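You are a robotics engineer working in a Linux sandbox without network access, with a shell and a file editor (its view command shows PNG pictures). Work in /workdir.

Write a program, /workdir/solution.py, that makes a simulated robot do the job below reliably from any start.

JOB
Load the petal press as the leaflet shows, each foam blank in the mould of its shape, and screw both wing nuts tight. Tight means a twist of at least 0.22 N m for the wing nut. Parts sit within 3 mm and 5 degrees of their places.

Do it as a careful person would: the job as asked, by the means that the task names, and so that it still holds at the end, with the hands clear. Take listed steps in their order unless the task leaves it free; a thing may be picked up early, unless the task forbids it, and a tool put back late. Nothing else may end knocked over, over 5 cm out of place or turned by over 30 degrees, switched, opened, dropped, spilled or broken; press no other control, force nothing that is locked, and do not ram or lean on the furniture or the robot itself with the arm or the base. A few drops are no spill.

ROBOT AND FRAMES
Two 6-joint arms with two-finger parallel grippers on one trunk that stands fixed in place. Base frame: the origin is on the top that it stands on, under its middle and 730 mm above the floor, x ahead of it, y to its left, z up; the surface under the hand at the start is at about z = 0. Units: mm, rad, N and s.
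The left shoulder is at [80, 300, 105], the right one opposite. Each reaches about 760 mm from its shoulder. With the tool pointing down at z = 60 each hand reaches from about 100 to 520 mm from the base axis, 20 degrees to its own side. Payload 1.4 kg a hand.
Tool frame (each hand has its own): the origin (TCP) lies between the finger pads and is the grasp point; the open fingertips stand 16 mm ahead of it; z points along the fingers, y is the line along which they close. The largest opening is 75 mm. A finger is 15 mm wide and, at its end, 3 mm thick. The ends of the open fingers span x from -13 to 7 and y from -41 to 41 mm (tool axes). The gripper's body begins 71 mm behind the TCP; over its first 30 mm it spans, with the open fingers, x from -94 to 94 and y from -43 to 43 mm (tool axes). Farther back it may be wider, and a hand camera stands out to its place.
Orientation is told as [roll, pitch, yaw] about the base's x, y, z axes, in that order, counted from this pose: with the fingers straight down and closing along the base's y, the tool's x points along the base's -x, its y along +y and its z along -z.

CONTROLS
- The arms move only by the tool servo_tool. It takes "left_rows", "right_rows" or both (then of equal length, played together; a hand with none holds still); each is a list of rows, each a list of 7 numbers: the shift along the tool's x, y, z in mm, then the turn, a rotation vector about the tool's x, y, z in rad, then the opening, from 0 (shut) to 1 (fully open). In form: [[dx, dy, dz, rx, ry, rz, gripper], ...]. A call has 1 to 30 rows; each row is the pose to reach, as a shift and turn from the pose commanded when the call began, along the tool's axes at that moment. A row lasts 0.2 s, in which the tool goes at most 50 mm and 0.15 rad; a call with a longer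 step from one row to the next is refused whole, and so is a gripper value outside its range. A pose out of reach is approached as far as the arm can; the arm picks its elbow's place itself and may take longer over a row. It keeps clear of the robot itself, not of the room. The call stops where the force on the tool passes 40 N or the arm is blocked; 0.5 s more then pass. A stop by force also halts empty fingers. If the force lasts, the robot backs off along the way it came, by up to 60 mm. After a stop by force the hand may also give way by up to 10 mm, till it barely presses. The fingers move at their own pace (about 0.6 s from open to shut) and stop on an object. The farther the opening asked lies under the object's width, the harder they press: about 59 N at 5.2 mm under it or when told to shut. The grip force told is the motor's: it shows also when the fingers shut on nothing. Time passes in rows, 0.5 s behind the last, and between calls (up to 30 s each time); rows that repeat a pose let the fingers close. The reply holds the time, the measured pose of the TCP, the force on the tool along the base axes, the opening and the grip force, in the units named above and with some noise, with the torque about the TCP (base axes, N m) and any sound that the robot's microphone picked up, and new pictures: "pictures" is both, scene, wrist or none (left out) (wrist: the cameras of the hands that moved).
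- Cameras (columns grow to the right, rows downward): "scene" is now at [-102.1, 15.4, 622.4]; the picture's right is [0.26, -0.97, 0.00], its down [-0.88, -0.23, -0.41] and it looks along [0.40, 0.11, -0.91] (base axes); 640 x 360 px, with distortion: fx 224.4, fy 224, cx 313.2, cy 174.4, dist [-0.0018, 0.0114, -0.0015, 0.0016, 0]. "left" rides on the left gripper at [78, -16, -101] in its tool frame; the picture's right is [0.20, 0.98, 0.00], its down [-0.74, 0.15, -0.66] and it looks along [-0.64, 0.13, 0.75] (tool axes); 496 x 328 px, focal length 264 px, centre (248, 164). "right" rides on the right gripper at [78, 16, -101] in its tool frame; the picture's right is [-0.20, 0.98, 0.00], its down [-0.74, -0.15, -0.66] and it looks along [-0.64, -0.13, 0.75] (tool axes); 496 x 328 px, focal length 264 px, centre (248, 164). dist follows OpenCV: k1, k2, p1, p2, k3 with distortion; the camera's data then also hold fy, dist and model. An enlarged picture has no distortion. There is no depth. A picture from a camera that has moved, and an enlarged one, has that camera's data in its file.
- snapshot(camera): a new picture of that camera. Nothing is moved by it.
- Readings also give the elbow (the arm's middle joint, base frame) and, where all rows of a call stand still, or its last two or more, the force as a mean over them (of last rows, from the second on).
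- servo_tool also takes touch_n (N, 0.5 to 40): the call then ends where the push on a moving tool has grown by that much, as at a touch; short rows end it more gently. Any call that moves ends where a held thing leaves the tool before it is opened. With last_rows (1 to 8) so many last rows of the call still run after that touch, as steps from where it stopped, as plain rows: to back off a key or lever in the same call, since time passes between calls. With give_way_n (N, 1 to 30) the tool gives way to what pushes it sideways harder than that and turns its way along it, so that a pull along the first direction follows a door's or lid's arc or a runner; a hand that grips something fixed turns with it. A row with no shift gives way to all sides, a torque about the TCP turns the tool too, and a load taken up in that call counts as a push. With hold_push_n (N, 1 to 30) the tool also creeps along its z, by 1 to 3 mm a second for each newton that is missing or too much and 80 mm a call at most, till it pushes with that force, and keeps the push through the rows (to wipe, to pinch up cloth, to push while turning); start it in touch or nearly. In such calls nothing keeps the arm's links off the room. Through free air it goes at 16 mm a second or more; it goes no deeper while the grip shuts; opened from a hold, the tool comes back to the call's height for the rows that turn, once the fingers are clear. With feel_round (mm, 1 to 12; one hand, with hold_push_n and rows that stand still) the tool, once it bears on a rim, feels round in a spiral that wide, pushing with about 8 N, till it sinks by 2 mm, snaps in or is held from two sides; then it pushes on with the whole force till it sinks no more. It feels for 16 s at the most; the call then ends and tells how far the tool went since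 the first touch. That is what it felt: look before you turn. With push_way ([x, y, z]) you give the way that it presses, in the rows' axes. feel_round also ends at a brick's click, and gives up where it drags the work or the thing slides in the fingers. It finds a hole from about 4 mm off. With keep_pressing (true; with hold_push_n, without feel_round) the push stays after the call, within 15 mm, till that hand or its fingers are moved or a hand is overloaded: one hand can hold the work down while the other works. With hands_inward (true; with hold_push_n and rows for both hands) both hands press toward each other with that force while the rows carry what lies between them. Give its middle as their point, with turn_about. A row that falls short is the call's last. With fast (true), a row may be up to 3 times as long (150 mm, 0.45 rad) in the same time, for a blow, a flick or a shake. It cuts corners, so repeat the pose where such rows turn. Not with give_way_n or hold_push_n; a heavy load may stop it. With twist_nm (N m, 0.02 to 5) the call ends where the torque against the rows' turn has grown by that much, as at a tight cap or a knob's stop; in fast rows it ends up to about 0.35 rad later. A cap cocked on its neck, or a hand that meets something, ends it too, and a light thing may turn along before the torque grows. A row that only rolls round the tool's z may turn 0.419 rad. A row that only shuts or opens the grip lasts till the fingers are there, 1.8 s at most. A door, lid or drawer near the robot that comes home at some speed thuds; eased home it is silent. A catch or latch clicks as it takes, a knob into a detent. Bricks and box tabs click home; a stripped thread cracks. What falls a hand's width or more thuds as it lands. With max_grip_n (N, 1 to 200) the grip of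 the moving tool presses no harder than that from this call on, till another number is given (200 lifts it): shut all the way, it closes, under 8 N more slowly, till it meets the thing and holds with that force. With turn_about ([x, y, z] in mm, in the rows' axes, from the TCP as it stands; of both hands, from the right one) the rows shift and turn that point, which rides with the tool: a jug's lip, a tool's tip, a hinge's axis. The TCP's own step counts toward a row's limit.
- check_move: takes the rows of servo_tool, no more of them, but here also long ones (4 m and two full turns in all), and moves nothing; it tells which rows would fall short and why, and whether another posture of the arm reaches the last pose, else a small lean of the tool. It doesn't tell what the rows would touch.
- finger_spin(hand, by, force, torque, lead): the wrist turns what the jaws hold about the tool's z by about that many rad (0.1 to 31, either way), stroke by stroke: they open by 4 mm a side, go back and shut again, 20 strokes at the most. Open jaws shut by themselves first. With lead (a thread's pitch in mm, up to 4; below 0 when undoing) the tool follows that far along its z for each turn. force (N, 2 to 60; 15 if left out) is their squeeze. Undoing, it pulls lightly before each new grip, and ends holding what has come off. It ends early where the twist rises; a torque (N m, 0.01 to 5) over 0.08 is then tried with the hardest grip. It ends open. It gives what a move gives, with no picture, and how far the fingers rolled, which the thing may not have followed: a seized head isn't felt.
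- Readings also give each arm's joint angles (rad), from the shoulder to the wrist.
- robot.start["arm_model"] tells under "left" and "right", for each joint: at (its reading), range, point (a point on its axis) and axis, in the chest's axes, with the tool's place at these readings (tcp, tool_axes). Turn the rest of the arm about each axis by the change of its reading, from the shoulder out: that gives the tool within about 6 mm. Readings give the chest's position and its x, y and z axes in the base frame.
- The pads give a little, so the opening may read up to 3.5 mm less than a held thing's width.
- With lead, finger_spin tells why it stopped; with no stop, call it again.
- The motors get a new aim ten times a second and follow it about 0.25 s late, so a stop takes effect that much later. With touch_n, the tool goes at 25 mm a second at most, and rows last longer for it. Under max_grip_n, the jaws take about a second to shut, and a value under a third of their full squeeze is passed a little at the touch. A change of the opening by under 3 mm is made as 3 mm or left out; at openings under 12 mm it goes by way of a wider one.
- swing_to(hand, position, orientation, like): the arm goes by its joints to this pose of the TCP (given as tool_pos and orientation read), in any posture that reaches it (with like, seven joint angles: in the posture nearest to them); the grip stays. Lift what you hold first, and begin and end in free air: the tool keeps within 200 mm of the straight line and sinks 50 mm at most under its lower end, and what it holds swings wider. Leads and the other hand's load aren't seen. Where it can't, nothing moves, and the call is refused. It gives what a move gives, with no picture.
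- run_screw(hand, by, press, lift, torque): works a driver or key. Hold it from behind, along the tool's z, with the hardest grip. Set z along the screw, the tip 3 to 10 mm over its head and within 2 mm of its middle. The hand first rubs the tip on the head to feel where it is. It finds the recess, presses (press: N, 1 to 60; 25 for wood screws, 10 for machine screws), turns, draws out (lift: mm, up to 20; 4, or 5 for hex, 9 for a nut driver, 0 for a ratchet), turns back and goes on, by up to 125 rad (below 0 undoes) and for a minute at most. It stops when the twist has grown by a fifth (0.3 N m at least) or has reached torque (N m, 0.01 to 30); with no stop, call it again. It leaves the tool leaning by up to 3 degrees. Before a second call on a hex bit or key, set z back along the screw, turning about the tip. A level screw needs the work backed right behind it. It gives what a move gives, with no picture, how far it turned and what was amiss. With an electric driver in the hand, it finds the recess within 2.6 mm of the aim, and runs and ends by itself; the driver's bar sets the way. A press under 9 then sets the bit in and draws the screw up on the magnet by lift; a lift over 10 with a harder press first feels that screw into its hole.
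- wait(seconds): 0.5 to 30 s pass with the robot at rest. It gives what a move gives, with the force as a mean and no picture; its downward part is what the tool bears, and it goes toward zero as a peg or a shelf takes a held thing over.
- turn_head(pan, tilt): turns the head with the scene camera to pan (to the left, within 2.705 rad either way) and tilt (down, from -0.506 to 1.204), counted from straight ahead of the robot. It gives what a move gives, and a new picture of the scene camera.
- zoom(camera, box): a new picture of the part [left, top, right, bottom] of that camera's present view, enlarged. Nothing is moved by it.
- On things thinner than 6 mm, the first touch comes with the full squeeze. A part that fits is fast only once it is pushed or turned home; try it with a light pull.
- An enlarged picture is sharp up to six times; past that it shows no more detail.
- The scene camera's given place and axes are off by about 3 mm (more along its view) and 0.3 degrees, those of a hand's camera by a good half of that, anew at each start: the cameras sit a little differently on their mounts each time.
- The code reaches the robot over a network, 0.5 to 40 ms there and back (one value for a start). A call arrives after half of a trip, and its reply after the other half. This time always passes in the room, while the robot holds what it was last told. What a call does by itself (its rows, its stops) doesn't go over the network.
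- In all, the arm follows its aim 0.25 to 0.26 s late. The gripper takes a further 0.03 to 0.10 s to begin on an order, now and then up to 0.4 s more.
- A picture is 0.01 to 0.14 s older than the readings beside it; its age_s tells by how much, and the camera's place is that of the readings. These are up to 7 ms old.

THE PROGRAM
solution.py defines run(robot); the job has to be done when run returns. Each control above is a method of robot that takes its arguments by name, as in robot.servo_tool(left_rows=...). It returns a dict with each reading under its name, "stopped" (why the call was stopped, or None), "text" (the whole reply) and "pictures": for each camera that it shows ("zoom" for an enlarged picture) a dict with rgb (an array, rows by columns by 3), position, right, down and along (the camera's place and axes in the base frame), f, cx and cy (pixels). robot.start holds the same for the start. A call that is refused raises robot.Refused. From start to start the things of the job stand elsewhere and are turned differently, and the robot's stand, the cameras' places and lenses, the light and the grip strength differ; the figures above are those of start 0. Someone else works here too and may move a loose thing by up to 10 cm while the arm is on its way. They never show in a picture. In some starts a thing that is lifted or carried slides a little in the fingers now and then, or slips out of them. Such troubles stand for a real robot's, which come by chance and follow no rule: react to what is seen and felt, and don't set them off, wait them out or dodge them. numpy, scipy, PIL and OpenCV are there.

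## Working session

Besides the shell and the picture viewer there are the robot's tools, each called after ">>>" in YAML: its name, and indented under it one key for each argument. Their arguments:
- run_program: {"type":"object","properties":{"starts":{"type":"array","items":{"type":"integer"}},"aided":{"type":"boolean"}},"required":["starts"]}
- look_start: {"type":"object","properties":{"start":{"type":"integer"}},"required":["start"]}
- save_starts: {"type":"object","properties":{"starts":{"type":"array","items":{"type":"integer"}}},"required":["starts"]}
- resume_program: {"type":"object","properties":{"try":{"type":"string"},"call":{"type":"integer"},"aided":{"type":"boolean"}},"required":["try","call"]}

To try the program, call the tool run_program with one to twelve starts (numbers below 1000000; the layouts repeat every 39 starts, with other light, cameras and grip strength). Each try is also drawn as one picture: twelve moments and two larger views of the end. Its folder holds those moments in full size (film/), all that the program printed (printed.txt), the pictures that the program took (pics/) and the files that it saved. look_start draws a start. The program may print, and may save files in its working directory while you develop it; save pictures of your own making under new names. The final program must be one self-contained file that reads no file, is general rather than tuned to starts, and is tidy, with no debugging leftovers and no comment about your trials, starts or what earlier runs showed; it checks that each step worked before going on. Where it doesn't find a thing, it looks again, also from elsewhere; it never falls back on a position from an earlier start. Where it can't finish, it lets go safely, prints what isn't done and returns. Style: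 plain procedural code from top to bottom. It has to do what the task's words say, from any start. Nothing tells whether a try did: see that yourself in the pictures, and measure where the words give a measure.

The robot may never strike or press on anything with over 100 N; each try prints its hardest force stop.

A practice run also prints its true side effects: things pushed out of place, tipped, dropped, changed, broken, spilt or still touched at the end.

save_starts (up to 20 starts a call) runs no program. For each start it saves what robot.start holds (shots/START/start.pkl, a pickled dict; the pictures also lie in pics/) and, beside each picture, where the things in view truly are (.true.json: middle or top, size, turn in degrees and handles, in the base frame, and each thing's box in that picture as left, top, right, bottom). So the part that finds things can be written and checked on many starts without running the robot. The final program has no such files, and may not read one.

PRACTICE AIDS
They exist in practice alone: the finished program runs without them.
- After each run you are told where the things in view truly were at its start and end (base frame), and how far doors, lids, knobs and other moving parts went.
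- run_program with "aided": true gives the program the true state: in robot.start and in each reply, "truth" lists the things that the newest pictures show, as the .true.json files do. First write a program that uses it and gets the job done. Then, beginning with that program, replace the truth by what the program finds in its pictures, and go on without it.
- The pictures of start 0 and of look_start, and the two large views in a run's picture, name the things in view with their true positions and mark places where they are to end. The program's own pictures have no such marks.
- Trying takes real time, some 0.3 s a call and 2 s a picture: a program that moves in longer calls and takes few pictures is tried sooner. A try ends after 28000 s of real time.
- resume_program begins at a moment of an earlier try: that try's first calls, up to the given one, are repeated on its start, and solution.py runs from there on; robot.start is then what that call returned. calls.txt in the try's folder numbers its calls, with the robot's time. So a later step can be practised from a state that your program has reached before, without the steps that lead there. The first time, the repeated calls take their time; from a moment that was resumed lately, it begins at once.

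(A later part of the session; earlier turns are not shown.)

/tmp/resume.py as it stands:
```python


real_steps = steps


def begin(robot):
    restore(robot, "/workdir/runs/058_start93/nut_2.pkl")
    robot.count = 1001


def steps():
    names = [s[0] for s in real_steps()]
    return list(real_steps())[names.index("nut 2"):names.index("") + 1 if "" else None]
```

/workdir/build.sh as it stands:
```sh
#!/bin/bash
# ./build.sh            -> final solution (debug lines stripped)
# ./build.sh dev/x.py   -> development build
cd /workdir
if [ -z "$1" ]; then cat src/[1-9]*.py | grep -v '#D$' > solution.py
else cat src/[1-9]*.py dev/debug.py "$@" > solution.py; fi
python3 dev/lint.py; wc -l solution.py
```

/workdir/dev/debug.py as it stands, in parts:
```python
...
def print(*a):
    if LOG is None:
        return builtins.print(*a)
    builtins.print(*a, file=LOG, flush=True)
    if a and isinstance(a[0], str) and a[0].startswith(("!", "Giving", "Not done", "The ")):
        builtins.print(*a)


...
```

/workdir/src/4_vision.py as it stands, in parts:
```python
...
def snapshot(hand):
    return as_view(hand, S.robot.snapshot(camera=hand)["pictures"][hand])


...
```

```bash
cd /workdir && cat src/5_motion.py
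```

```text
# ---------------------------------------------------------------- moving the arms

FRICTION = np.array([0.42, 1.15, 1.15, 0.92, 0.62, 0.6]) * DEG  # how far each joint trails its aim, to begin with
JOINT_SCATTER = np.array([0.18, 0.3, 0.3, 0.12, 0.08, 0.1]) * DEG  # how far a small step of each may miss
ROW_MM, ROW_RAD = 47.0, 0.14


def start_arms():
    S.arms, S.pedestals, S.mishaps, S.rejected = {}, {}, [], []
    S.fixtures = [(MAST, pose())] + [(PILLAR, pose(foot)) for foot in ARM_FOOT.values()]
    for hand in HANDS:
        T = read_pose(S.robot.start, hand)
        S.arms[hand] = SimpleNamespace(q=backward(hand, T), aim=backward(hand, T), grip=1.0, opening=FULL_OPENING,
                                       lag={-1: -FRICTION, 1: FRICTION.copy()}, boost=np.full(6, 0.25 * DEG),
                                       slack=np.zeros(6), holding=0.0)


def take_reply(reply):
    S.reply = reply
    for hand in HANDS:
        note_joints(hand, backward(hand, read_pose(reply, hand)))
        S.arms[hand].opening = float(np.clip(reply[hand + "_width"], 0, FULL_OPENING))
    return reply


def check_load(hand, stopped):
    """A thing that has left the fingers is forgotten, to be looked for anew."""
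    name = carried(hand)
    if name and (S.arms[hand].opening < 0.6 * S.arms[hand].holding or "left the" in (stopped or "")):
        print("! slip", name, tool_pose(hand)[:3, 3])  #D
        del S.things[name]
        set_grip(hand, open_width(name), 3, max_grip_n=200)
        raise Slip(f"the {name} has slipped out of the fingers")


def rows_needed(hand, a, b, speed=1.0):
    poses = [forward(hand, a + (b - a) * s) for s in np.linspace(0, 1, 5)]
    steps = np.array([between(A, B) for A, B in zip(poses, poses[1:])])
    return max(1, int(np.ceil(4 * max(norm(steps[:, :3]).max() / ROW_MM, norm(steps[:, 3:]).max() / ROW_RAD) / speed)))


def joint_line(hand, a, b, speed=1.0):
    count = rows_needed(hand, a, b, speed)
    return [a + (b - a) * (k + 1) / count for k in range(count)]


def regain_aim(hand):
    """The robot's aim isn't read and is lost at a stop; aiming at the present pose makes it known."""
    S.arms[hand].aim = S.arms[hand].q
    try:
        take_reply(S.robot.swing_to(hand=hand, position=[float(v) for v in S.reply[hand + "_tool_pos"]],
                                    orientation=[float(v) for v in S.reply[hand + "_orientation"]]))
    except S.robot.Refused:
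        pass


def send(hand, aims, **options):
    """Plays these joint aims, one to a row where the steps allow it. False if the call was stopped."""
    arm, aims = S.arms[hand], list(np.clip(aims, JOINT_LOW + 0.002, JOINT_HIGH - 0.002))
    while aims:
        rows = [row for a, b in zip([arm.aim] + aims, aims) for row in joint_line(hand, a, b)]
        rows, aims, origin = rows[:20], rows[20:], forward(hand, arm.aim)
        steps = [[*between(origin, forward(hand, row)).tolist(), arm.grip] for row in rows]
        reply = take_reply(S.robot.servo_tool(**{hand + "_rows": steps}, **options))
        arm.aim = rows[-1]
        if "out of reach" in reply["text"]:
            print("   SHORT", reply["text"].split("\n")[0][:200], arm.q / DEG)  #D
            S.mishaps.append((hand, tool_at(hand, arm.aim)))
        if reply["stopped"] or "out of reach" in reply["text"]:
            print("   STOPPED", reply["stopped"], hand, forces(hand), arm.q / DEG, rows[0] / DEG, rows[-1] / DEG)  #D
            regain_aim(hand)
        check_load(hand, reply["stopped"])
        if "left the" in (reply["stopped"] or ""):  # with nothing held, something has only brushed past the fingers
            aims = rows[min(norm(np.array(rows) - arm.q).argmin() + 1, len(rows) - 1):] + aims
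        elif reply["stopped"]:
            return False
    return True


def drive(hand, path, hold=2, learn=True, **options):
    """Takes the joints along a path of readings. Each aim leads by what friction will hold the joint back."""
    arm = S.arms[hand]
    q, way, run_up, aims = arm.q, np.zeros(6), np.zeros(6), []
    for goal in path:
        change = np.where(np.abs(goal - q) > 0.06 * DEG, goal - q, 0)
        run_up = np.where(change * way < 0, 0, run_up) + np.abs(change)
        way, q = np.where(change != 0, np.sign(change), way), q + change
        aims.append(q + np.select([way < 0, way > 0], [arm.lag[-1], arm.lag[1]], (arm.lag[-1] + arm.lag[1]) / 2))
    if not send(hand, aims + aims[-1:] * hold, **options):
        return False
    if learn and hold >= 2:
        free = (aims[-1] > JOINT_LOW) & (aims[-1] < JOINT_HIGH) & (run_up > 0.5 * DEG)
        miss = np.clip(q - arm.q, -0.6 * DEG, 0.6 * DEG) * free
        for side in (-1, 1):
            lag = arm.lag[side] + miss * np.where(way == side, 0.7, -0.2)
            arm.lag[side] = np.clip(lag, side * FRICTION - 0.9 * DEG, side * FRICTION + 0.9 * DEG)
    return True


def set_grip(hand, opening, rows=2, **options):
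    S.arms[hand].grip = float(np.clip(opening / FULL_OPENING, 0, 1))
    return send(hand, [S.arms[hand].aim] * rows, **options)


def pulse(hand, change):
    """Shifts joints by fractions of a degree: a short push beyond their friction, then an aim at rest."""
    arm = S.arms[hand]
    start, way = arm.q, np.sign(change)
    middle = start + (arm.lag[-1] + arm.lag[1]) / 2
    push = np.abs(change) / 0.6 + (arm.lag[1] - arm.lag[-1]) / 2 + arm.boost
    done = send(hand, [middle + way * push] + [middle + change] * 2)
    arm.boost = np.clip(arm.boost + 0.6 * way * (start + change - arm.q), -0.3 * DEG, 1.2 * DEG)
    return done


def align(hand, goal, point, tolerance, tries=14):
    """Brings the tool to its goal within a tolerance at a point that it carries, along the base's axes.
    Each try moves only the joints that promise the least error. Gives what is left, in tolerances."""
    arm = S.arms[hand]

    def error(q):
        T = tool_at(hand, q)
        turned = Rotation.from_matrix(T[:3, :3] @ goal[:3, :3].T).as_rotvec()
        return np.r_[apply(T, point) - apply(goal, point), turned] / tolerance

    for attempt in range(tries):
        e = error(arm.q)
        if norm(e) < 1:
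            break
        if attempt == 7:
            regain_aim(hand)
        J = np.transpose([(error(arm.q + 1e-5 * d) - e) / 1e-5 for d in np.eye(6)])
        options = []
        for chosen in list(product((0, 1), repeat=6))[1:]:
            change = -np.linalg.lstsq(J * chosen, e, rcond=None)[0] * chosen
            scatter = np.minimum(JOINT_SCATTER + 0.2 * np.abs(change), 0.35 * DEG) * chosen
            beyond = np.maximum(1.5 * DEG - joint_room(arm.q + change), 0) / DEG
            options.append((norm(e + J @ change) ** 2 + 0.5 * (norm(J.T) ** 2) @ scatter ** 2 + 20 * beyond, change))
        change = min(options, key=lambda option: option[0])[1]
        if norm(e + J @ change) > max(norm(e) - 0.07, 0.5) and joint_room(arm.q) > DEG:
            break
        before = arm.q  #D
        if not (pulse(hand, change) if np.abs(change).max() < 0.7 * DEG else drive(hand, [arm.q + change])):
            break
        print("     try", fmt(e * tolerance), change / DEG, (arm.q - before) / DEG)  #D
    print("   align", attempt, fmt(error(arm.q) * tolerance))  #D
    return norm(error(arm.q))


def straight(hand, goal, step=12.0, **options):
    """Moves the tool along a straight line, step mm to a row."""
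    start = tool_pose(hand)
    d = between(start, goal)
    count = max(1, int(np.ceil(max(norm(d[:3]) / step, norm(d[3:]) / 0.1))))
    path = [joints_for(hand, nudge(start, d * (k + 1) / count)) for k in range(count)]
    return drive(hand, [np.clip(q, JOINT_LOW, JOINT_HIGH) for q in path], **options)


def sink(hand, depth):
    """Lowers the tool by the shoulder alone, so that the other joints keep their places."""
    q = S.arms[hand].q
    rate = (forward(hand, q + (0, 1e-4, 0, 0, 0, 0)) - forward(hand, q))[2, 3] / 1e-4
    return drive(hand, [q - np.array([0, depth / rate, 0, 0, 0, 0]) * k / 3 for k in (1, 2, 3)], learn=False)


def sinking_drift(hand, point, depth):
    """How far a point of the tool moves sideways while the shoulder lowers it."""
    here, there = (apply(forward(hand, S.arms[hand].q + (0, d, 0, 0, 0, 0)), point) for d in (0, 1e-4))
    return (there - here) * (1, 1, 0) * depth / (here - there)[2]


# ---------------------------------------------------------------- keeping clear

PARKED = np.array([0, -0.65, 1.5, 0.1, 0, 0])  # leaning back, out of the head camera's view
MAST_FOOT = shape([prism(oval(58, 58, corners=8), 0, 25, 15)])
MAST = shape([prism(oval(42, 42, corners=8), 0, 600, 30), prism(oval(60, 60, corners=8), 0, 60, 15)])
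WRIST = shape([prism(oval(42, 42, corners=8), -42, 42, 30)])
PILLAR = shape([prism(oval(66, 66, corners=12), 0, 200, 20), box((-39, 37), (-103, 103), (0, 74), 15)])
LEAFLET = shape([solid([(x, y, z) for x, z in ((15, 0), (280, 0), (280, 275), (210, 275)) for y in (-225, 225)], 15)])


def placed(body, T):
    points = apply(T, body.corners)
    return SimpleNamespace(body=body, T=T, low=points.min(axis=0), high=points.max(axis=0))


def limbs(hand, q, opening):
    """A hand and its arm at these joint readings: their shapes, each with its pose."""
    return [(hand_shape(hand, round(opening)), tool_at(hand, q)), (arm_shape(hand, q), pose())]


def obstacles(hand=None, ignored=None):
    """What there is to keep clear of. For a hand, that takes in the other one if it is holding something out."""
    found = [(SHAPES[name], thing_pose(name)) for name, thing in S.things.items()
             if name != ignored and thing.holder not in HANDS]
    found += [pedestal for name, pedestal in S.pedestals.items() if name != ignored]
    other = other_hand(hand)
    if hand and carried(other):
        found += limbs(other, S.arms[other].q, S.arms[other].opening)
        found += [(SHAPES[name], thing_pose(name)) for name in {carried(other)} - {ignored}]
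    return [placed(*item) for item in found + S.fixtures]


def room(body, T, world):
    """The distance of a shape from the nearest obstacle, 30 mm at the most."""
    it = placed(body, T)
    near = [each for each in world if np.maximum(each.low - it.high, it.low - each.high).max() < 30]
    return min([30.0] + [gap(body, T, each.body, each.T) for each in near])


def carried(hand):
    return next((name for name, thing in S.things.items() if thing.holder == hand), None)


def clearance(hand, q, world):
    """The distance of the hand, its wrist and its load from the obstacles and the table."""
    T, name = tool_at(hand, q), carried(hand)
    bodies = [(hand_shape(hand, round(S.arms[hand].opening)), T)]
    bodies += [(SHAPES[name], T @ held_pose(name))] if name else []
    bodies += [(WRIST, pose(point)) for point in arm_points(hand, q)[2:]]
    return min(min(room(body, B, world), apply(B, body.corners)[:, 2].min() - 6) for body, B in bodies)


def leaning_joints(hand, T, most=90):
    """The joints for a tool pose, with the tool leaning outward as far as is needed to reach it."""
    outward = np.arctan2(*(T[:3, 3] - ARM_FOOT[hand])[1::-1])
    for lean in np.arange(0, most + 1, 4) * DEG:
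        leaning = pose(T[:3, 3], lean * np.array([np.sin(outward), -np.cos(outward), 0]))
        q = joints_for(hand, leaning @ frame((0, 0, 0), *T[:3, :3].T))
        if joint_room(q) > 2 * DEG:
            return q
    return None


def park(hand):
    if np.abs(S.arms[hand].q - PARKED).max() > 0.1:
        travel(hand, PARKED, hold=1)


def waypoints(hand, q, world):
    """Postures by which to leave or reach this one: above it, behind it and at random round it."""
    T, random = tool_at(hand, q), np.random.default_rng(0)
    poses = [shift(z=rise) @ T for rise in (25, 60, 110, 170, 230, 300)] + [T @ shift(z=-back) for back in (40, 90)]
    poses += [pose(step) @ T @ turn(*lean)
              for step, lean in zip(random.normal((0, 0, 90), 55, (14, 3)), random.normal(0, 0.2, (14, 3)))]
    found = [leaning_joints(hand, each) for each in poses if each[2, 3] < 420]
    return [each for each in found if each is not None and clearance(hand, each, world) > 4]


def route(hand, goal):
    """The rows of the shortest way to these joint readings that keeps clear of everything, or as clear as can be."""
    world, stops = obstacles(hand), [S.arms[hand].q, goal]
    ends = [(forward(hand, q)[:3, 3], clearance(hand, q, world)) for q in stops]

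    def check(a, b):
        """The least clearance on a leg, and its price for what it lacks; near the ends less is asked."""
        line, k, least, lack = joint_line(hand, a, b, 0.1), 0, 30, 0
        while k < len(line) and lack < 100:
            have, place = clearance(hand, line[k], world), forward(hand, line[k])[:3, 3]
            wanted = min(28, *(clear + 0.2 * norm(place - end) for end, clear in ends)) - 3
            least, lack = min(least, have), max(lack, wanted - have + 10 * max(min(wanted, 5) - have, 0))
            k += max(1, int(have / 6))
        return least, 0.2 * lack

    checked = dict.fromkeys([(0, 1), (1, 0)], check(*stops))
    if checked[0, 1][1] > 0:
        stops += waypoints(hand, stops[0], world) + waypoints(hand, goal, world) + [HOME - (0, 0.4, 0, 0.5, 0, 0)]
    cost = 0.2 + norm((np.array(stops)[:, None] - stops) * (1.5, 1.5, 1.5, 1, 1, 0.7))
    cost[0, 1] = cost[1, 0] = cost[0, 1] + checked[0, 1][1]
    while True:
        following, legs = dijkstra(cost, indices=1, return_predecessors=True)[1], []
        while not legs or legs[-1][1] != 1:
            here = legs[-1][1] if legs else 0
            legs.append((here, following[here]))
        fresh = [leg for leg in legs if leg not in checked]
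        if not fresh:
            break
        for a, b in fresh:
            checked[a, b] = checked[b, a] = check(stops[a], stops[b])
            cost[a, b] = cost[b, a] = cost[a, b] + checked[a, b][1]
        if len(checked) > 1000:
            cost += [[0 if (a, b) in checked else 1000 for a in range(len(cost))] for b in range(len(cost))]
    print(f"   travel {hand} legs={len(legs)} checks={len(checked) // 2} margin={-max(checked[leg][1] for leg in legs) / 0.2:.0f} least {min(checked[leg][0] for leg in legs):.0f} ends {ends[0][1]:.0f} {ends[1][1]:.0f}")  #D
    speeds = np.interp([checked[leg][0] for leg in legs], (8, 24), (0.35, 0.9))
    return [q for (a, b), speed in zip(legs, speeds) for q in joint_line(hand, stops[a], stops[b], speed) + [stops[b]]]


def travel(hand, goal, hold=2):
    if goal is not PARKED and not carried(other_hand(hand)):
        park(other_hand(hand))
    regain_aim(hand)
    if not drive(hand, route(hand, goal)[:-1], hold):
        raise Setback(f"the {hand} arm was stopped on its way")
```

```bash
cd /workdir && n=$(grep -n "STEP nut 2" runs/063_start148/log.txt | cut -d: -f1); sed -n "$((n+150)),\$p" runs/063_start148/log.txt | head -190 | cut -c1-170 | grep -v "     try" | awk '/twist/{c++; if(c%8==0)print; next}{print}' | head -90; grep -n "twist" runs/063_start148/log.txt | head -20 | cut -c1-140
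```

```text
   twist -24 t=1831 F=[-1.1  2.5 -4.9] M=[0.25 0.13 0.09] w=15.7 g=57.7
   twist -12 t=1842 F=[-1.6  3.1 -2.9] M=[-0.06  0.07  0.11] w=15.4 g=56.5
   twist -0 t=1852 F=[-1.   2.8 -5.5] M=[-0.23  0.03  0.06] w=15.4 g=57.1
   twist 12 t=1863 F=[ 0.   1.9 -0.4] M=[-0.28  0.05  0.11] w=15.4 g=56.8
   twist 24 t=1874 F=[ 3.5 -2.4  4. ] M=[-0.03  0.25  0.09] w=15.4 g=57.1
   twist 36 t=1885 F=[ 3.  -0.5  3.4] M=[-0.26  0.26  0.09] w=15.4 g=56.9
   twist 48 t=1895 F=[ 4.2 -2.4  4.3] M=[0.05 0.37 0.09] w=15.1 g=57.4
   twist 60 t=1906 F=[ 4.4 -0.6  3.7] M=[-0.24  0.48  0.08] w=15.1 g=57.2
   twist 72 t=1917 F=[ 4.2 -1.8  4.1] M=[-0.04  0.66  0.08] w=15.1 g=57.2
   twist 84 t=1927 F=[ 5.4 -1.4  4. ] M=[0.04 0.62 0.06] w=15.1 g=56.5
   twist 96 t=1938 F=[ 3.1 -1.8  4.8] M=[0.11 0.67 0.1 ] w=15.1 g=57.0
   stroke end 103 free False tight False
   fit#355 left base: q=0.78 n=103 chi=0.4 d=[ 0.4  -0.22 -0.21 -0.07 -0.05 -0.09]
   fit#356 left nut 2: q=0.76 n=126 chi=3.9 d=[ 0.88 -0.6   0.02 -0.17  0.2  15.27]
   REL nut 2 on base [-70.68   0.2  104.4    0.21  -0.11  33.32]
   stroke start -96 z 104.4
   stroke end 103 free True tight False
   fit#357 left base: q=0.75 n=107 chi=0.1 d=[ 0.32 -0.42 -0.15 -0.   -0.02  0.05]
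   fit#358 left nut 2: q=0.77 n=127 chi=3.0 d=[-1.09  0.46  0.04 -0.04 -0.01 10.62]
   REL nut 2 on base [-70.75   0.26 103.72  -0.03   0.05  13.94]
   stroke start -77 z 103.7
   stroke end 103 free True tight False
   fit#359 left base: q=0.76 n=109 chi=0.3 d=[ 0.45 -0.02 -0.2  -0.06 -0.03  0.03]
   fit#360 left nut 2: q=0.76 n=125 chi=1.6 d=[-0.95  0.35 -0.04  0.13  0.36 -0.4 ]
   REL nut 2 on base [-70.7    0.07 103.01   0.09   0.41  13.54]
   stroke start -76 z 103.0
   stroke end 101 free True tight False
   fit#361 left base: q=0.82 n=113 chi=0.4 d=[ 0.19 -0.04 -0.12 -0.02 -0.1   0.17]
   fit#362 left nut 2: q=0.73 n=127 chi=1.4 d=[-0.54  0.64  0.01  0.05  0.22 -6.07]
   REL nut 2 on base [-70.57   0.05 102.34  -0.01   0.26  37.47]
   stroke start -100 z 102.3
   STOPPED stopped in row 20 (left hand): the held thing left the tool; the commanded pose is now the measured one left t=2070 F=[-0.6 -0.1  0.5] M=[ 0.   -0.07  0.02] w=
   stroke end 106 free True tight False
   fit#363 left base: q=0.21 n=138 chi=0.0 d=[  6.2  -13.31   0.1   -0.07  -0.06   2.23]
   fit#364 left nut 2: q=0.28 n=92 chi=0.0 d=[ 3.65  6.59 -0.02  0.01  0.12 14.53]
   REL nut 2 on base [-70.    -0.   101.72   0.    -0.     7.47]
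   fit#365 left base: q=0.15 n=105 chi=0.0 d=[11.86  2.65  0.6   0.03 -0.17 -0.06]
   fit#366 left nut 2: q=0.30 n=121 chi=0.0 d=[ 8.51  3.71 -2.15 -0.02  0.14  0.67]
   REL nut 2 on base [-70.    -0.   101.72   0.    -0.   -22.53]
   travel left legs=1 checks=1 margin=-2 least 12 ends 12 30
   fit#367 left base: q=0.33 n=90 chi=0.0 d=[ 15.58 -10.59   0.18   0.23   0.22  -8.82]
   fit#368 left nut 2: q=0.40 n=118 chi=0.0 d=[-4.62  2.01  0.79 -0.05  0.   -4.14]
   REL nut 2 on base [-70.    -0.   101.72   0.    -0.   -22.53]
   TRUTH press base (167.0, 108.0, 59.0) 11.0 0
   TRUTH petal mould (168.0, 109.0, 20.0) 11.0 0
   TRUTH leaf blank (167.0, 108.0, 24.0) -168.0 0
   TRUTH mould cover (167.0, 108.0, 32.0) 11.0 0
   TRUTH petal mould (168.0, 108.0, 44.0) -169.0 0
   TRUTH lily blank (168.0, 108.0, 48.0) 11.0 0
   TRUTH mould cover (167.0, 108.0, 56.0) 11.0 0
   TRUTH petal mould (168.0, 109.0, 68.0) -169.0 0
   TRUTH tulip blank (170.0, 108.0, 72.0) 12.0 0
   TRUTH mould cover (167.0, 107.0, 80.0) -169.0 0
   TRUTH clamp bar (168.0, 108.0, 92.0) 11.0 0
   TRUTH washer (99.0, 94.0, 100.0) -142.0 0
   TRUTH washer (236.0, 121.0, 100.0) -48.0 0
   TRUTH wing nut (99.0, 95.0, 112.0) -22.0 0
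   TRUTH wing nut (236.0, 121.0, 112.0) -56.0 0
   fit#369 left base: q=0.17 n=189 chi=0.0 d=[ 3.11  0.13  0.03 -0.01 -0.01 -0.19]
   travel left legs=1 checks=1 margin=-0 least 30 ends 30 30
   fit#370 scene base: q=0.38 n=415 chi=0.0 d=[ 207.09 -101.74   -0.35    0.1     0.12  -19.99]
   travel left legs=1 checks=1 margin=-0 least 30 ends 30 30
   fit#371 left base: q=0.08 n=62 chi=0.0 d=[ 0.07  1.61  0.01 -0.    0.    0.59]
   fit#372 left nut 2: q=0.25 n=45 chi=0.0 d=[101.76 -56.34   0.91   0.02  -0.01  -2.43]
   REL nut 2 on base [-70.    -0.   101.72   0.    -0.   -22.53]
! setback: the nut 2 doesn't show on its stud
Trying again: the nut 2 doesn't show on its stud
   travel left legs=1 checks=1 margin=-0 least 30 ends 30 30
   candidate nut 2 0.51 [294. 142.] 0
   candidate nut 2 0.46 [138. 110.] 0
   nut overlap 0.44
   fit#373 scene nut 2: q=0.85 n=139 chi=0.3 d=[ 0.14  1.24  0.56 -0.02  1.07 -1.88]
   plan nut 2: 11 ways from 0.7, direct 6.0, relay inf
   way left [  1.77   0.   -23.81  -0.   -12.    -0.  ]
   travel left legs=1 checks=1 margin=-0 least 30 ends 30 30
   fit#374 left nut 2: q=0.81 n=140 chi=0.8 d=[ 1.42 -0.21  1.38 -0.26 -0.31  0.07]
   fit#375 left nut 2: q=0.77 n=140 chi=0.7 d=[-0.11  0.17  0.59  0.2  -0.1  -0.02]
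   fit#376 left nut 2: q=0.78 n=140 chi=1.6 d=[-0.19 -0.01  0.58  0.14 -0.06 -0.06]
   align 2 [ 0.22 -0.41 -0.41  0.85  0.54 -0.21]
   gripped nut 2: 38.6 of 39.2, 27.9 N
   fit#377 left nut 2: q=0.78 n=128 chi=0.8 d=[ 0.26  1.05 -0.94  3.56  0.37 -0.86]
   held [ 0.26  1.09 -0.55  4.62  0.3  -0.69]
   plan nut 2: 11 ways from 0.7, direct 0.7, relay inf
   travel left legs=2 checks=3 margin=-0 least 4 ends 3 22
   STOPPED stopped in row 13 (left hand): the held thing left the tool; the commanded pose is now the measured one left t=2142 F=[ 0.2  0.3 -3.1] M=[ 0.   -0.05  0.05] w=
! slip nut 2 [214.33 131.5  148.3 ]
   fit#378 left base: q=0.53 n=28 chi=0.0 d=[38.42  6.28  0.08 -0.   -0.   -0.02]
   fit#379 left nut 2: q=0.06 n=127 chi=0.0 d=[ 0.73 -0.6   0.    0.02 -0.04 -0.09]
   REL nut 2 on base [-70.   -0.  109.3   0.   -0.   45. ]
   travel left legs=1 checks=1 margin=-0 least 30 ends 30 30
1002:   twist 72 t=1420 F=[-0.3  5.3  0.4] M=[-0.22  0.55 -0.02] w=15.1 g=57.1
1003:   twist 74 t=1422 F=[ 4.3 -2.8  0.7] M=[-0.11  0.67  0.33] w=15.1 g=57.3
1004:   twist 75 t=1423 F=[ 3.8 -3.4  1.8] M=[-0.04  0.71  0.51] w=15.1 g=57.1
1005:   twist 77 t=1424 F=[ 4.9 -5.5  3.7] M=[0.09 0.82 0.72] w=15.1 g=57.0
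1006:   twist 78 t=1426 F=[ 5.6 -6.   3.3] M=[0.24 0.83 0.91] w=15.1 g=57.0
1125:   twist -86 t=1776 F=[ 3.9 -1.9  3.6] M=[ 0.25  0.43 -0.1 ] w=16.0 g=56.8
1126:   twist -84 t=1777 F=[ 1.4  0.9 -0.9] M=[0.13 0.47 0.08] w=16.0 g=56.9
1127:   twist -83 t=1778 F=[-2.4  3.2 -2.2] M=[0.02 0.29 0.08] w=16.0 g=56.8
1128:   twist -81 t=1780 F=[-1.2  1.9 -4. ] M=[0.14 0.54 0.06] w=16.0 g=57.1
1129:   twist -80 t=1781 F=[-1.5  3.2 -3. ] M=[0.07 0.33 0.09] w=16.0 g=57.3
1130:   twist -78 t=1782 F=[ 0.6 -1.4 -4.1] M=[0.24 0.5  0.13] w=16.0 g=56.7
1131:   twist -77 t=1784 F=[-3.3  0.9 -2.4] M=[0.21 0.07 0.07] w=16.0 g=56.9
1132:   twist -75 t=1785 F=[-1.6  0.8 -5.5] M=[0.25 0.39 0.1 ] w=16.0 g=57.5
1133:   twist -74 t=1786 F=[-2.6  3.2 -1.9] M=[0.04 0.17 0.11] w=16.0 g=57.1
1134:   twist -72 t=1788 F=[-1.8  2.9 -2.5] M=[0.09 0.39 0.07] w=16.0 g=57.3
1135:   twist -71 t=1789 F=[-0.7  1.6 -4.6] M=[0.18 0.35 0.06] w=16.0 g=56.7
1136:   twist -69 t=1790 F=[-0.6  0.4 -2.1] M=[0.25 0.4  0.07] w=16.0 g=57.0
1137:   twist -68 t=1792 F=[-0.8  1.5 -1.7] M=[0.24 0.39 0.08] w=16.0 g=57.7
1138:   twist -66 t=1793 F=[-3.5  2.  -2.6] M=[0.18 0.03 0.09] w=16.0 g=57.4
1139:   twist -65 t=1795 F=[ 0.1 -0.1 -2.9] M=[0.16 0.41 0.04] w=16.0 g=57.0
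```

```bash
cd /workdir && grep -n "" runs/063_start148/calls.txt | awk -F'[: ]+' '{print}' | grep -E " (20[3-8][0-9])\.[0-9]" | cut -c1-260 | head -40; head -3 runs/063_start148/calls.txt | cut -c1-200; grep -n "STOPPED stopped in row 20 (left hand): the held" runs/063_start148/log.txt | cut -c1-420
```

```text
1210:1210 2032.2 s servo_tool
1211:1211 2036.9 s servo_tool
1212:1212 2038.0 s servo_tool
1213:1213 2039.6 s servo_tool
1214:1214 2040.9 s servo_tool
1215:1215 2040.9 s zoom
1216:1216 2047.5 s servo_tool
1217:1217 2049.7 s servo_tool
1218:1218 2051.2 s servo_tool
1219:1219 2052.3 s servo_tool
1220:1220 2057.4 s servo_tool
1221:1221 2064.3 s servo_tool
1222:1222 2069.6 s servo_tool
1223:1223 2070.3 s swing_to
1224:1224 2071.7 s servo_tool
1225:1225 2072.8 s servo_tool
1226:1226 2074.3 s servo_tool
1227:1227 2075.9 s servo_tool
1228:1228 2075.9 s zoom
1229:1229 2078.2 s zoom
1230:1230 2081.2 s swing_to
1231:1231 2085.8 s servo_tool
1 1.1 s turn_head
2 1.9 s swing_to
3 6.2 s servo_tool
1272:   STOPPED stopped in row 20 (left hand): the held thing left the tool; the commanded pose is now the measured one left t=2070 F=[-0.6 -0.1  0.5] M=[ 0.   -0.07  0.02] w=0.0 g=42.6 [-57.37 -20.22 120.1   66.15  -1.4   85.17] [-50.38 -11.93 115.05  70.2    2.05  26.31] [-56.55 -19.97 121.69  71.81   2.6   84.75]
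```

```bash
cd /workdir && cat dev/debug.py | head -120; cat dev/resume.sh; cat dev/r0.py
```

```text
# ================================================================ development helpers
import pickle, time
np.set_printoptions(precision=2, suppress=True, linewidth=200)
DBG = SimpleNamespace(n=0, save=True, truth={})


def fmt(d):
    return np.r_[d[:3], d[3:] / DEG]


def debug_fit(view, name, body, Z, found, chi):
    DBG.n += 1
    ok = hasattr(found, "d")
    print(f"   fit#{DBG.n} {view.camera} {name}: " + (f"q={found.quality:.2f} n={found.count} chi={chi:.1f} d={fmt(found.d)}" if ok else "not in view"))
    if not DBG.save:
        return
    im = cv2.resize(view.rgb, None, fx=2, fy=2, interpolation=cv2.INTER_CUBIC)
    bl = blockers_for(view, name)
    for T, col in ((Z, (255, 0, 255)),) + (((nudge(Z, found.d), (0, 255, 0)),) if ok else ()):
        E, _ = visible_edges(view, body, T, bl)
        for u, v in project(view, apply(T, E[:, :3])) * 2:
            im[int(v) - 1:int(v) + 1, int(u) - 1:int(u) + 1] = col
    cv2.imwrite(f"fit{DBG.n:03d}_{name.replace(' ', '_')}.jpg", im[..., ::-1], [1, 85])


def dev_start(robot):
    S.robot, S.reply = robot, robot.start
    start_arms()
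    start_filter()
    S.lenses = {c: as_view(c, robot.start["pictures"][c]) for c in robot.start["pictures"]}


def truth_things(robot, noise=1.0):
    """Things from the practice truth, as a survey would give them."""
    rng = np.random.default_rng(0)
    seen = {}
    for t in DBG.all_truth:
        seen[(t["name"], tuple(t["centre"]))] = t
    L = list(seen.values())
    def of(n, key): return sorted([t for t in L if t["name"] == n], key=key)
    named = {"base": of("press base", lambda t: 0)[0], "bar": of("clamp bar", lambda t: 0)[0]}
    for n in BLANKS:
        if of(n + " blank", lambda t: 0): named[n] = of(n + " blank", lambda t: 0)[0]
    named.update(zip(("teal mould", "blue mould", "orange mould"), of("petal mould", lambda t: t["centre"][0])))
    named.update(zip(("teal cover", "orange cover", "blue cover"), of("mould cover", lambda t: t["centre"][0])))
    named.update(zip(("washer 1", "washer 2"), of("washer", lambda t: -t["centre"][1])))
    named.update(zip(("nut 1", "nut 2"), of("wing nut", lambda t: -t["centre"][1])))
    DBG.named = named
    for n, t in named.items():
        T = pose(t["centre"], (0, 0, t["yaw"] * DEG))
        sig = spread(2, 2, 2, 4, 4, 2)
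        if n.startswith("nut"):
            T = T @ turn(x=np.pi / 2) @ shift(z=-11) @ turn(z=np.pi / 2); sig = spread(2, 2, 2, 5, 3, 12)
        else:
            T = T @ shift(z=-t["size"][2] / 2)
        if n == "base": sig = spread(2, 2, 0.2, 0.05, 0.05, 1)
        set_thing(n, T, sig)


def gather_truth(reply):
    DBG.all_truth = getattr(DBG, "all_truth", []) + list(reply.get("truth") or [])


def show_truth(reply, *words):
    for t in reply.get("truth") or []:
        if any(w in t["name"] for w in words):
            print("   TRUTH", {k: v for k, v in t.items() if k not in ("box", "size")})


def show_state(hand):
    sd = np.sqrt(np.diag(S.P))
    for key in (hand + " zeros", hand + " sag"):
        print("  ", key, S.x[S.slot[key]] / DEG, "+-", sd[S.slot[key]] / DEG)
    print("   foot", S.x[S.slot[hand + " foot"]], "+-", sd[S.slot[hand + " foot"]])
    for key in (hand + " mount", "scene"):
        print("  ", key, fmt(S.x[S.slot[key]]), "+-", fmt(sd[S.slot[key]]))


def show_thing(name):
    T = thing_pose(name); sd = np.sqrt(np.diag(S.P))[S.slot[name]]
    print("   THING", name, T[:3, 3], "yaw", round(heading(T) / DEG, 1), "z-axis", T[:3, 2], "+-", fmt(sd))


import builtins
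LOG = open("log.txt", "w") if __name__ != "offline" else None


def print(*a):
    if LOG is None:
        return builtins.print(*a)
    builtins.print(*a, file=LOG, flush=True)
    if a and isinstance(a[0], str) and a[0].startswith(("!", "Giving", "Not done", "The ")):
        builtins.print(*a)


def show_rel(a, b):
    D = inv(thing_pose(b)) @ thing_pose(a)
    if D[0, 0] < 0: D = D @ turn(z=np.pi)
    print(f"   REL {a} on {b}", fmt(between(pose(), D)))


def dev_setup(robot, hands=("left",)):
    dev_start(robot)
    gather_truth(robot.start)
    for hand in HANDS:
        travel(hand, PARKED)
    r = take_reply(robot.turn_head(pan=0.15, tilt=1.05))
    gather_truth(r)
    S.lenses["scene"] = as_view("scene", r["pictures"]["scene"])
    truth_things(robot)
    for n in S.things:
        observe(zoom("scene", apply(thing_pose(n), SHAPES[n].points)), n)


def checkpoint(tag):
    state = {k: v for k, v in vars(S).items() if k not in ("robot",)}
    def plain(v):
        if isinstance(v, SimpleNamespace): return v
#!/bin/bash
# dev/resume.sh RUNPREFIX STEP [LASTSTEP] -> builds a solution that resumes at a checkpoint; prints try and call
cd /workdir
d=$(ls -d runs/$1* | head -1); tag=${2// /_}
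call=$(grep "CHECKPOINT $tag " $d/log.txt | head -1 | awk '{print $NF}')
cat > /tmp/resume.py <<P


real_steps = steps


def begin(robot):
    restore(robot, "/workdir/$d/$tag.pkl")
    robot.count = $call


def steps():
    names = [s[0] for s in real_steps()]
    return list(real_steps())[names.index("$2"):names.index("$3") + 1 if "$3" else None]
P
./build.sh dev/r0.py /tmp/resume.py $4
echo "try=$d call=$call"


def checkpoint(tag):
    state = {k: v for k, v in vars(S).items() if k not in ("robot",)}
    state["reply"] = {k: v for k, v in S.reply.items() if k != "pictures"}
    pickle.dump((state, vars(DBG)), open(f"{tag}.pkl", "wb"))
    print("CHECKPOINT", tag, "time", S.reply["time_s"], "call", getattr(S.robot, "count", 0))


class Counter:
    def __init__(self, robot, count=0):
        self._r, self.count, self.Refused, self.start = robot, count, robot.Refused, robot.start
    def __getattr__(self, name):
        f = getattr(self._r, name)
        def call(**k):
            self.count += 1
            r = f(**k)
            for line in r["text"].split("\n"):
                if "sound" in line or "heard" in line: print("   SOUND", line)
            if name == "snapshot":
                for t in r.get("truth") or []:
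                    key = (t["name"], tuple(t["centre"]), t["yaw"], t["tilt"])
                    if key not in DBG.truth and DBG.truth.get("on"): print("   TRUTH", *key)
                    DBG.truth[key] = 1
            return r
        return call


real_run, real_begin = run, begin


def begin(robot):
    real_begin(robot)
    DBG.truth["on"] = 1
    for hand in HANDS: show_state(hand)


def run(robot):
    try:
        real_run(Counter(robot))
    except Exception as e:
        import traceback
        print(traceback.format_exc())
        print("! CRASH", traceback.extract_tb(e.__traceback__)[-1][1:3], repr(e)[:150])
```

```bash
cd /workdir && sed -n 120,160p dev/debug.py; cat > /tmp/x.py <<'P'


def run(robot):
    import builtins
    r = robot.start
    def show(tag, r):
        builtins.print(tag, round(r["time_s"], 1), r["stopped"], np.round(r["left_wrist_torque"], 2), np.round(r["left_contact_force"], 1), r["left_width"], np.round(r["left_orientation"], 3))
    def base():
        t = [t for t in robot.snapshot(camera="left").get("truth") or [] if t["name"] in ("press base", "clamp bar", "wing nut")]
        builtins.print("    ", [(x["name"][:4], x["centre"], x["yaw"]) for x in t])
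    show("start", r)
    base()
    for k in range(14):
        r = robot.servo_tool(left_rows=[[0, 0, 0, 0, 0, -0.0 + 0.06 * SIGN, 0]] * 3)
        show(k, r)
        base()

SIGN = 1
P
cat dev/lint.py | head -30; cat build.sh
```

```text
        if isinstance(v, SimpleNamespace): return v
        return v
    state["reply"] = {k: v for k, v in S.reply.items() if k != "pictures"}
    pickle.dump((state, vars(DBG)), open(f"{tag}.pkl", "wb"))
    print("CHECKPOINT", tag, "time", S.reply["time_s"])


def restore(robot, path):
    state, dbg = pickle.load(open(path, "rb"))
    vars(S).update(state); vars(DBG).update(dbg); S.robot = robot


def forces(hand="left"):
    r = S.reply
    return f"t={r['time_s']:.0f} F={np.array(r[hand + '_contact_force'])} M={np.array(r[hand + '_wrist_torque'])} w={r[hand + '_width']} g={r[hand + '_gripper_force']}"
import ast,builtins,symtable,sys
src=open('/workdir/solution.py').read()
top=symtable.symtable(src,'s','exec')
defined={s.get_name() for s in top.get_symbols() if s.is_assigned() or s.is_imported() or s.is_namespace()}|set(dir(builtins))
used=set()
def walk(t):
    for s in t.get_symbols():
        if s.is_referenced() and (s.is_global() or t is top):
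            used.add(s.get_name())
            if s.get_name() not in defined: print('UNDEFINED',s.get_name(),'in',t.get_name())
    for c in t.get_children(): walk(c)
walk(top)
if len(sys.argv)>1: print('unused:',sorted(defined-used-set(dir(builtins))))
#!/bin/bash
# ./build.sh            -> final solution (debug lines stripped)
# ./build.sh dev/x.py   -> development build
cd /workdir
if [ -z "$1" ]; then cat src/[1-9]*.py | grep -v '#D$' > solution.py
else cat src/[1-9]*.py dev/debug.py "$@" > solution.py; fi
python3 dev/lint.py; wc -l solution.py
```

```bash
cd /workdir && sed -i 's/\]\] \* 3)/]] * 3, turn_about=[-4, 0, 0])/' /tmp/x.py && ./build.sh /tmp/x.py
```

```text
2231 solution.py
```

>>> resume_program:
  try: "063_start148"
  call: 1220
  aided: true

```text
start 148: the program ran to its end; ended at 2065 s after 29 calls; force stops 0; side effects: press nut1 is still touched; picture: runs/064_start148/film.png
truly, at the start (base frame, mm): press base middle [242.0, 89.0, 59.0], turned 110.0 degrees; petal mould middle [301.0, 462.0, 12.0], turned -86.0 degrees; leaf blank middle [313.0, 301.0, 16.0], turned -86.0 degrees; mould cover middle [485.0, -290.0, 12.0], turned 15.0 degrees; petal mould middle [461.0, 447.0, 12.0], turned 2.0 degrees; lily blank middle [418.0, 308.0, 16.0], turned -86.0 degrees; mould cover middle [321.0, -298.0, 12.0], turned 91.0 degrees; petal mould middle [168.0, 539.0, 12.0], turned 141.0 degrees; tulip blank middle [208.0, 293.0, 16.0], turned -86.0 degrees; mould cover middle [246.0, -309.0, 12.0], turned -93.0 degrees; clamp bar middle [411.0, -11.0, 12.0], turned 105.0 degrees; washer middle [265.0, -65.0, 15.0], turned 90.0 degrees; washer middle [265.0, -127.0, 15.0], turned 90.0 degrees; wing nut middle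 [46.0, -152.0, 9.0], turned 97.0 degrees; wing nut middle [155.0, -98.0, 8.0], turned 157.0 degrees; parts board middle [325.0, -195.0, 7.0], turned -90.0 degrees
truly, at the end (base frame, mm): press base middle [254.0, 68.0, 63.0], turned 75.0 degrees; petal mould middle [257.0, 68.0, 24.0], turned 75.0 degrees; mould cover middle [257.0, 67.0, 36.0], turned 75.0 degrees; petal mould middle [255.0, 68.0, 48.0], turned -105.0 degrees; mould cover middle [254.0, 68.0, 60.0], turned 75.0 degrees; petal mould middle [253.0, 69.0, 72.0], turned -105.0 degrees; mould cover middle [253.0, 68.0, 84.0], turned -105.0 degrees; clamp bar middle [252.0, 70.0, 96.0], turned 75.0 degrees; washer middle [233.0, 2.0, 105.0], turned -81.0 degrees; washer middle [269.0, 137.0, 104.0], turned 16.0 degrees; wing nut middle [141.0, 7.0, 8.0], turned -80.0 degrees; wing nut middle [268.0, 137.0, 116.0], turned -6.0 degrees; parts board middle [305.0, 400.0, 7.0], turned -86.0 degrees; leaflet middle [593.0, 95.0, 133.0], turned -90.0 degrees; parts board middle [325.0, -195.0, 7.0], turned -90.0 degrees
3.1] 16.2 [-0.04 -0.17 -0.1 ]
     [('pres', [252.0, 87.0, 59.0], 103.0), ('clam', [251.0, 88.0, 93.0], 103.0), ('wing', [141.0, 7.0, 8.0], -80.0), ('wing', [235.0, 155.0, 112.0], 23.0)]
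4 2055.0 None [-0.48  0.41  1.87] [ 3.5  4.9 -2.2] 16.8 [-0.03 -0.18 -0.15]
     [('pres', [253.0, 86.0, 59.0], 102.0), ('clam', [253.0, 87.0, 93.0], 101.0), ('wing', [141.0, 7.0, 8.0], -80.0), ('wing', [239.0, 155.0, 112.0], 21.0)]
5 2056.2 None [-0.44  0.35  1.97] [ 1.6  5.3 -2.9] 16.8 [-0.02 -0.2  -0.2 ]
     [('pres', [254.0, 85.0, 59.0], 99.0), ('clam', [253.0, 86.0, 93.0], 99.0), ('wing', [141.0, 7.0, 8.0], -80.0), ('wing', [242.0, 154.0, 112.0], 19.0)]
6 2057.3 None [-0.43  0.44  1.91] [ 4.   4.6 -2.9] 17.1 [-0.01 -0.22 -0.27]
     [('pres', [254.0, 83.0, 59.0], 96.0), ('clam', [254.0, 84.0, 93.0], 96.0), ('wing', [141.0, 7.0, 8.0], -80.0), ('wing', [246.0, 153.0, 112.0], 16.0)]
7 2058.5 None [-0.44  0.42  1.9 ] [ 3.9  3.9 -3. ] 17.1 [ 0.01 -0.24 -0.33]
     [('pres', [254.0, 81.0, 59.0], 93.0), ('clam', [254.0, 82.0, 93.0], 93.0), ('wing', [141.0, 7.0, 8.0], -80.0), ('wing', [249.0, 151.0, 112.0], 13.0)]
8 2059.6 None [-0.55  0.41  1.9 ] [ 4.8  4.1 -4.3] 17.4 [ 0.02 -0.25 -0.39]
     [('pres', [254.0, 79.0, 60.0], 90.0), ('clam', [254.0, 80.0, 93.0], 90.0), ('wing', [141.0, 7.0, 8.0], -80.0), ('wing', [253.0, 149.0, 113.0], 10.0)]
9 2060.8 None [-0.51  0.39  1.82] [ 4.9  5.  -8. ] 17.4 [ 0.03 -0.26 -0.45]
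     [('pres', [254.0, 77.0, 60.0], 87.0), ('clam', [253.0, 78.0, 94.0], 87.0), ('wing', [141.0, 7.0, 8.0], -80.0), ('wing', [256.0, 147.0, 113.0], 7.0)]
10 2061.9 None [-0.63  0.31  1.86] [ 4.7  2.5 -4.3] 17.4 [ 0.04 -0.28 -0.51]
     [('pres', [254.0, 75.0, 61.0], 84.0), ('clam', [253.0, 75.0, 94.0], 84.0), ('wing', [141.0, 7.0, 8.0], -80.0), ('wing', [260.0, 144.0, 114.0], 3.0)]
11 2063.1 None [-0.59  0.31  1.78] [ 5.5  3.7 -4.1] 17.6 [ 0.06 -0.29 -0.58]
     [('pres', [255.0, 72.0, 62.0], 81.0), ('clam', [253.0, 73.0, 95.0], 80.0), ('wing', [141.0, 7.0, 8.0], -80.0), ('wing', [263.0, 142.0, 115.0], 0.0)]
12 2064.2 None [-0.67  0.34  1.82] [ 6.1  2.9 -5.1] 17.9 [ 0.07 -0.3  -0.64]
     [('pres', [255.0, 70.0, 62.0], 78.0), ('clam', [252.0, 71.0, 96.0], 77.0), ('wing', [141.0, 7.0, 8.0], -80.0), ('wing', [266.0, 139.0, 115.0], -3.0)]
13 2065.4 None [-0.61  0.23  1.9 ] [ 6.7  2.8 -4.3] 17.9 [ 0.09 -0.31 -0.69]
     [('pres', [254.0, 68.0, 63.0], 75.0), ('clam', [252.0, 70.0, 96.0], 75.0), ('wing', [141.0, 7.0, 8.0], -80.0), ('wing', [268.0, 137.0, 116.0], -6.0)]
```

```bash
cd /workdir && head -12 runs/064_start148/printed.txt | cut -c1-250; grep -n "SOUND" runs/063_start148/log.txt | cut -c1-200 | tail
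```

```text
start 2049.2 None [-0.46 -0.12  1.4 ] [-4.   5.1 -2.7] 15.1 [-0.07 -0.09  0.09]
     [('pres', [242.0, 89.0, 59.0], 110.0), ('clam', [241.0, 90.0, 93.0], 110.0), ('wing', [141.0, 7.0, 8.0], -80.0), ('wing', [218.0, 155.0, 112.0], 30.0)]
0 2050.4 None [-0.85  0.53  1.37] [-0.7  6.1 -3.2] 15.7 [-0.07 -0.12  0.03]
     [('pres', [245.0, 89.0, 59.0], 108.0), ('clam', [244.0, 89.0, 93.0], 108.0), ('wing', [141.0, 7.0, 8.0], -80.0), ('wing', [223.0, 155.0, 112.0], 28.0)]
1 2051.6 None [-0.91  0.58  1.48] [ 1.1  6.9 -1.9] 15.7 [-0.07 -0.13 -0.02]
     [('pres', [247.0, 88.0, 60.0], 106.0), ('clam', [247.0, 89.0, 93.0], 106.0), ('wing', [141.0, 7.0, 8.0], -80.0), ('wing', [227.0, 155.0, 113.0], 26.0)]
2 2052.7 None [-0.78  0.54  1.59] [ 1.8  6.2 -2.9] 16.2 [-0.06 -0.15 -0.06]
     [('pres', [249.0, 87.0, 60.0], 105.0), ('clam', [248.0, 88.0, 94.0], 104.0), ('wing', [141.0, 7.0, 8.0], -80.0), ('wing', [231.0, 155.0, 113.0], 24.0)]
3 2053.9 None [-0.6   0.28  1.85] [ 0.8  6.5 -3.1] 16.2 [-0.04 -0.17 -0.1 ]
     [('pres', [252.0, 87.0, 59.0], 103.0), ('clam', [251.0, 88.0, 93.0], 103.0), ('wing', [141.0, 7.0, 8.0], -80.0), ('wing', [235.0, 155.0, 112.0], 23.0)]
4 2055.0 None [-0.48  0.41  1.87] [ 3.5  4.9 -2.2] 16.8 [-0.03 -0.18 -0.15]
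     [('pres', [253.0, 86.0, 59.0], 102.0), ('clam', [253.0, 87.0, 93.0], 101.0), ('wing', [141.0, 7.0, 8.0], -80.0), ('wing', [239.0, 155.0, 112.0], 21.0)]
```

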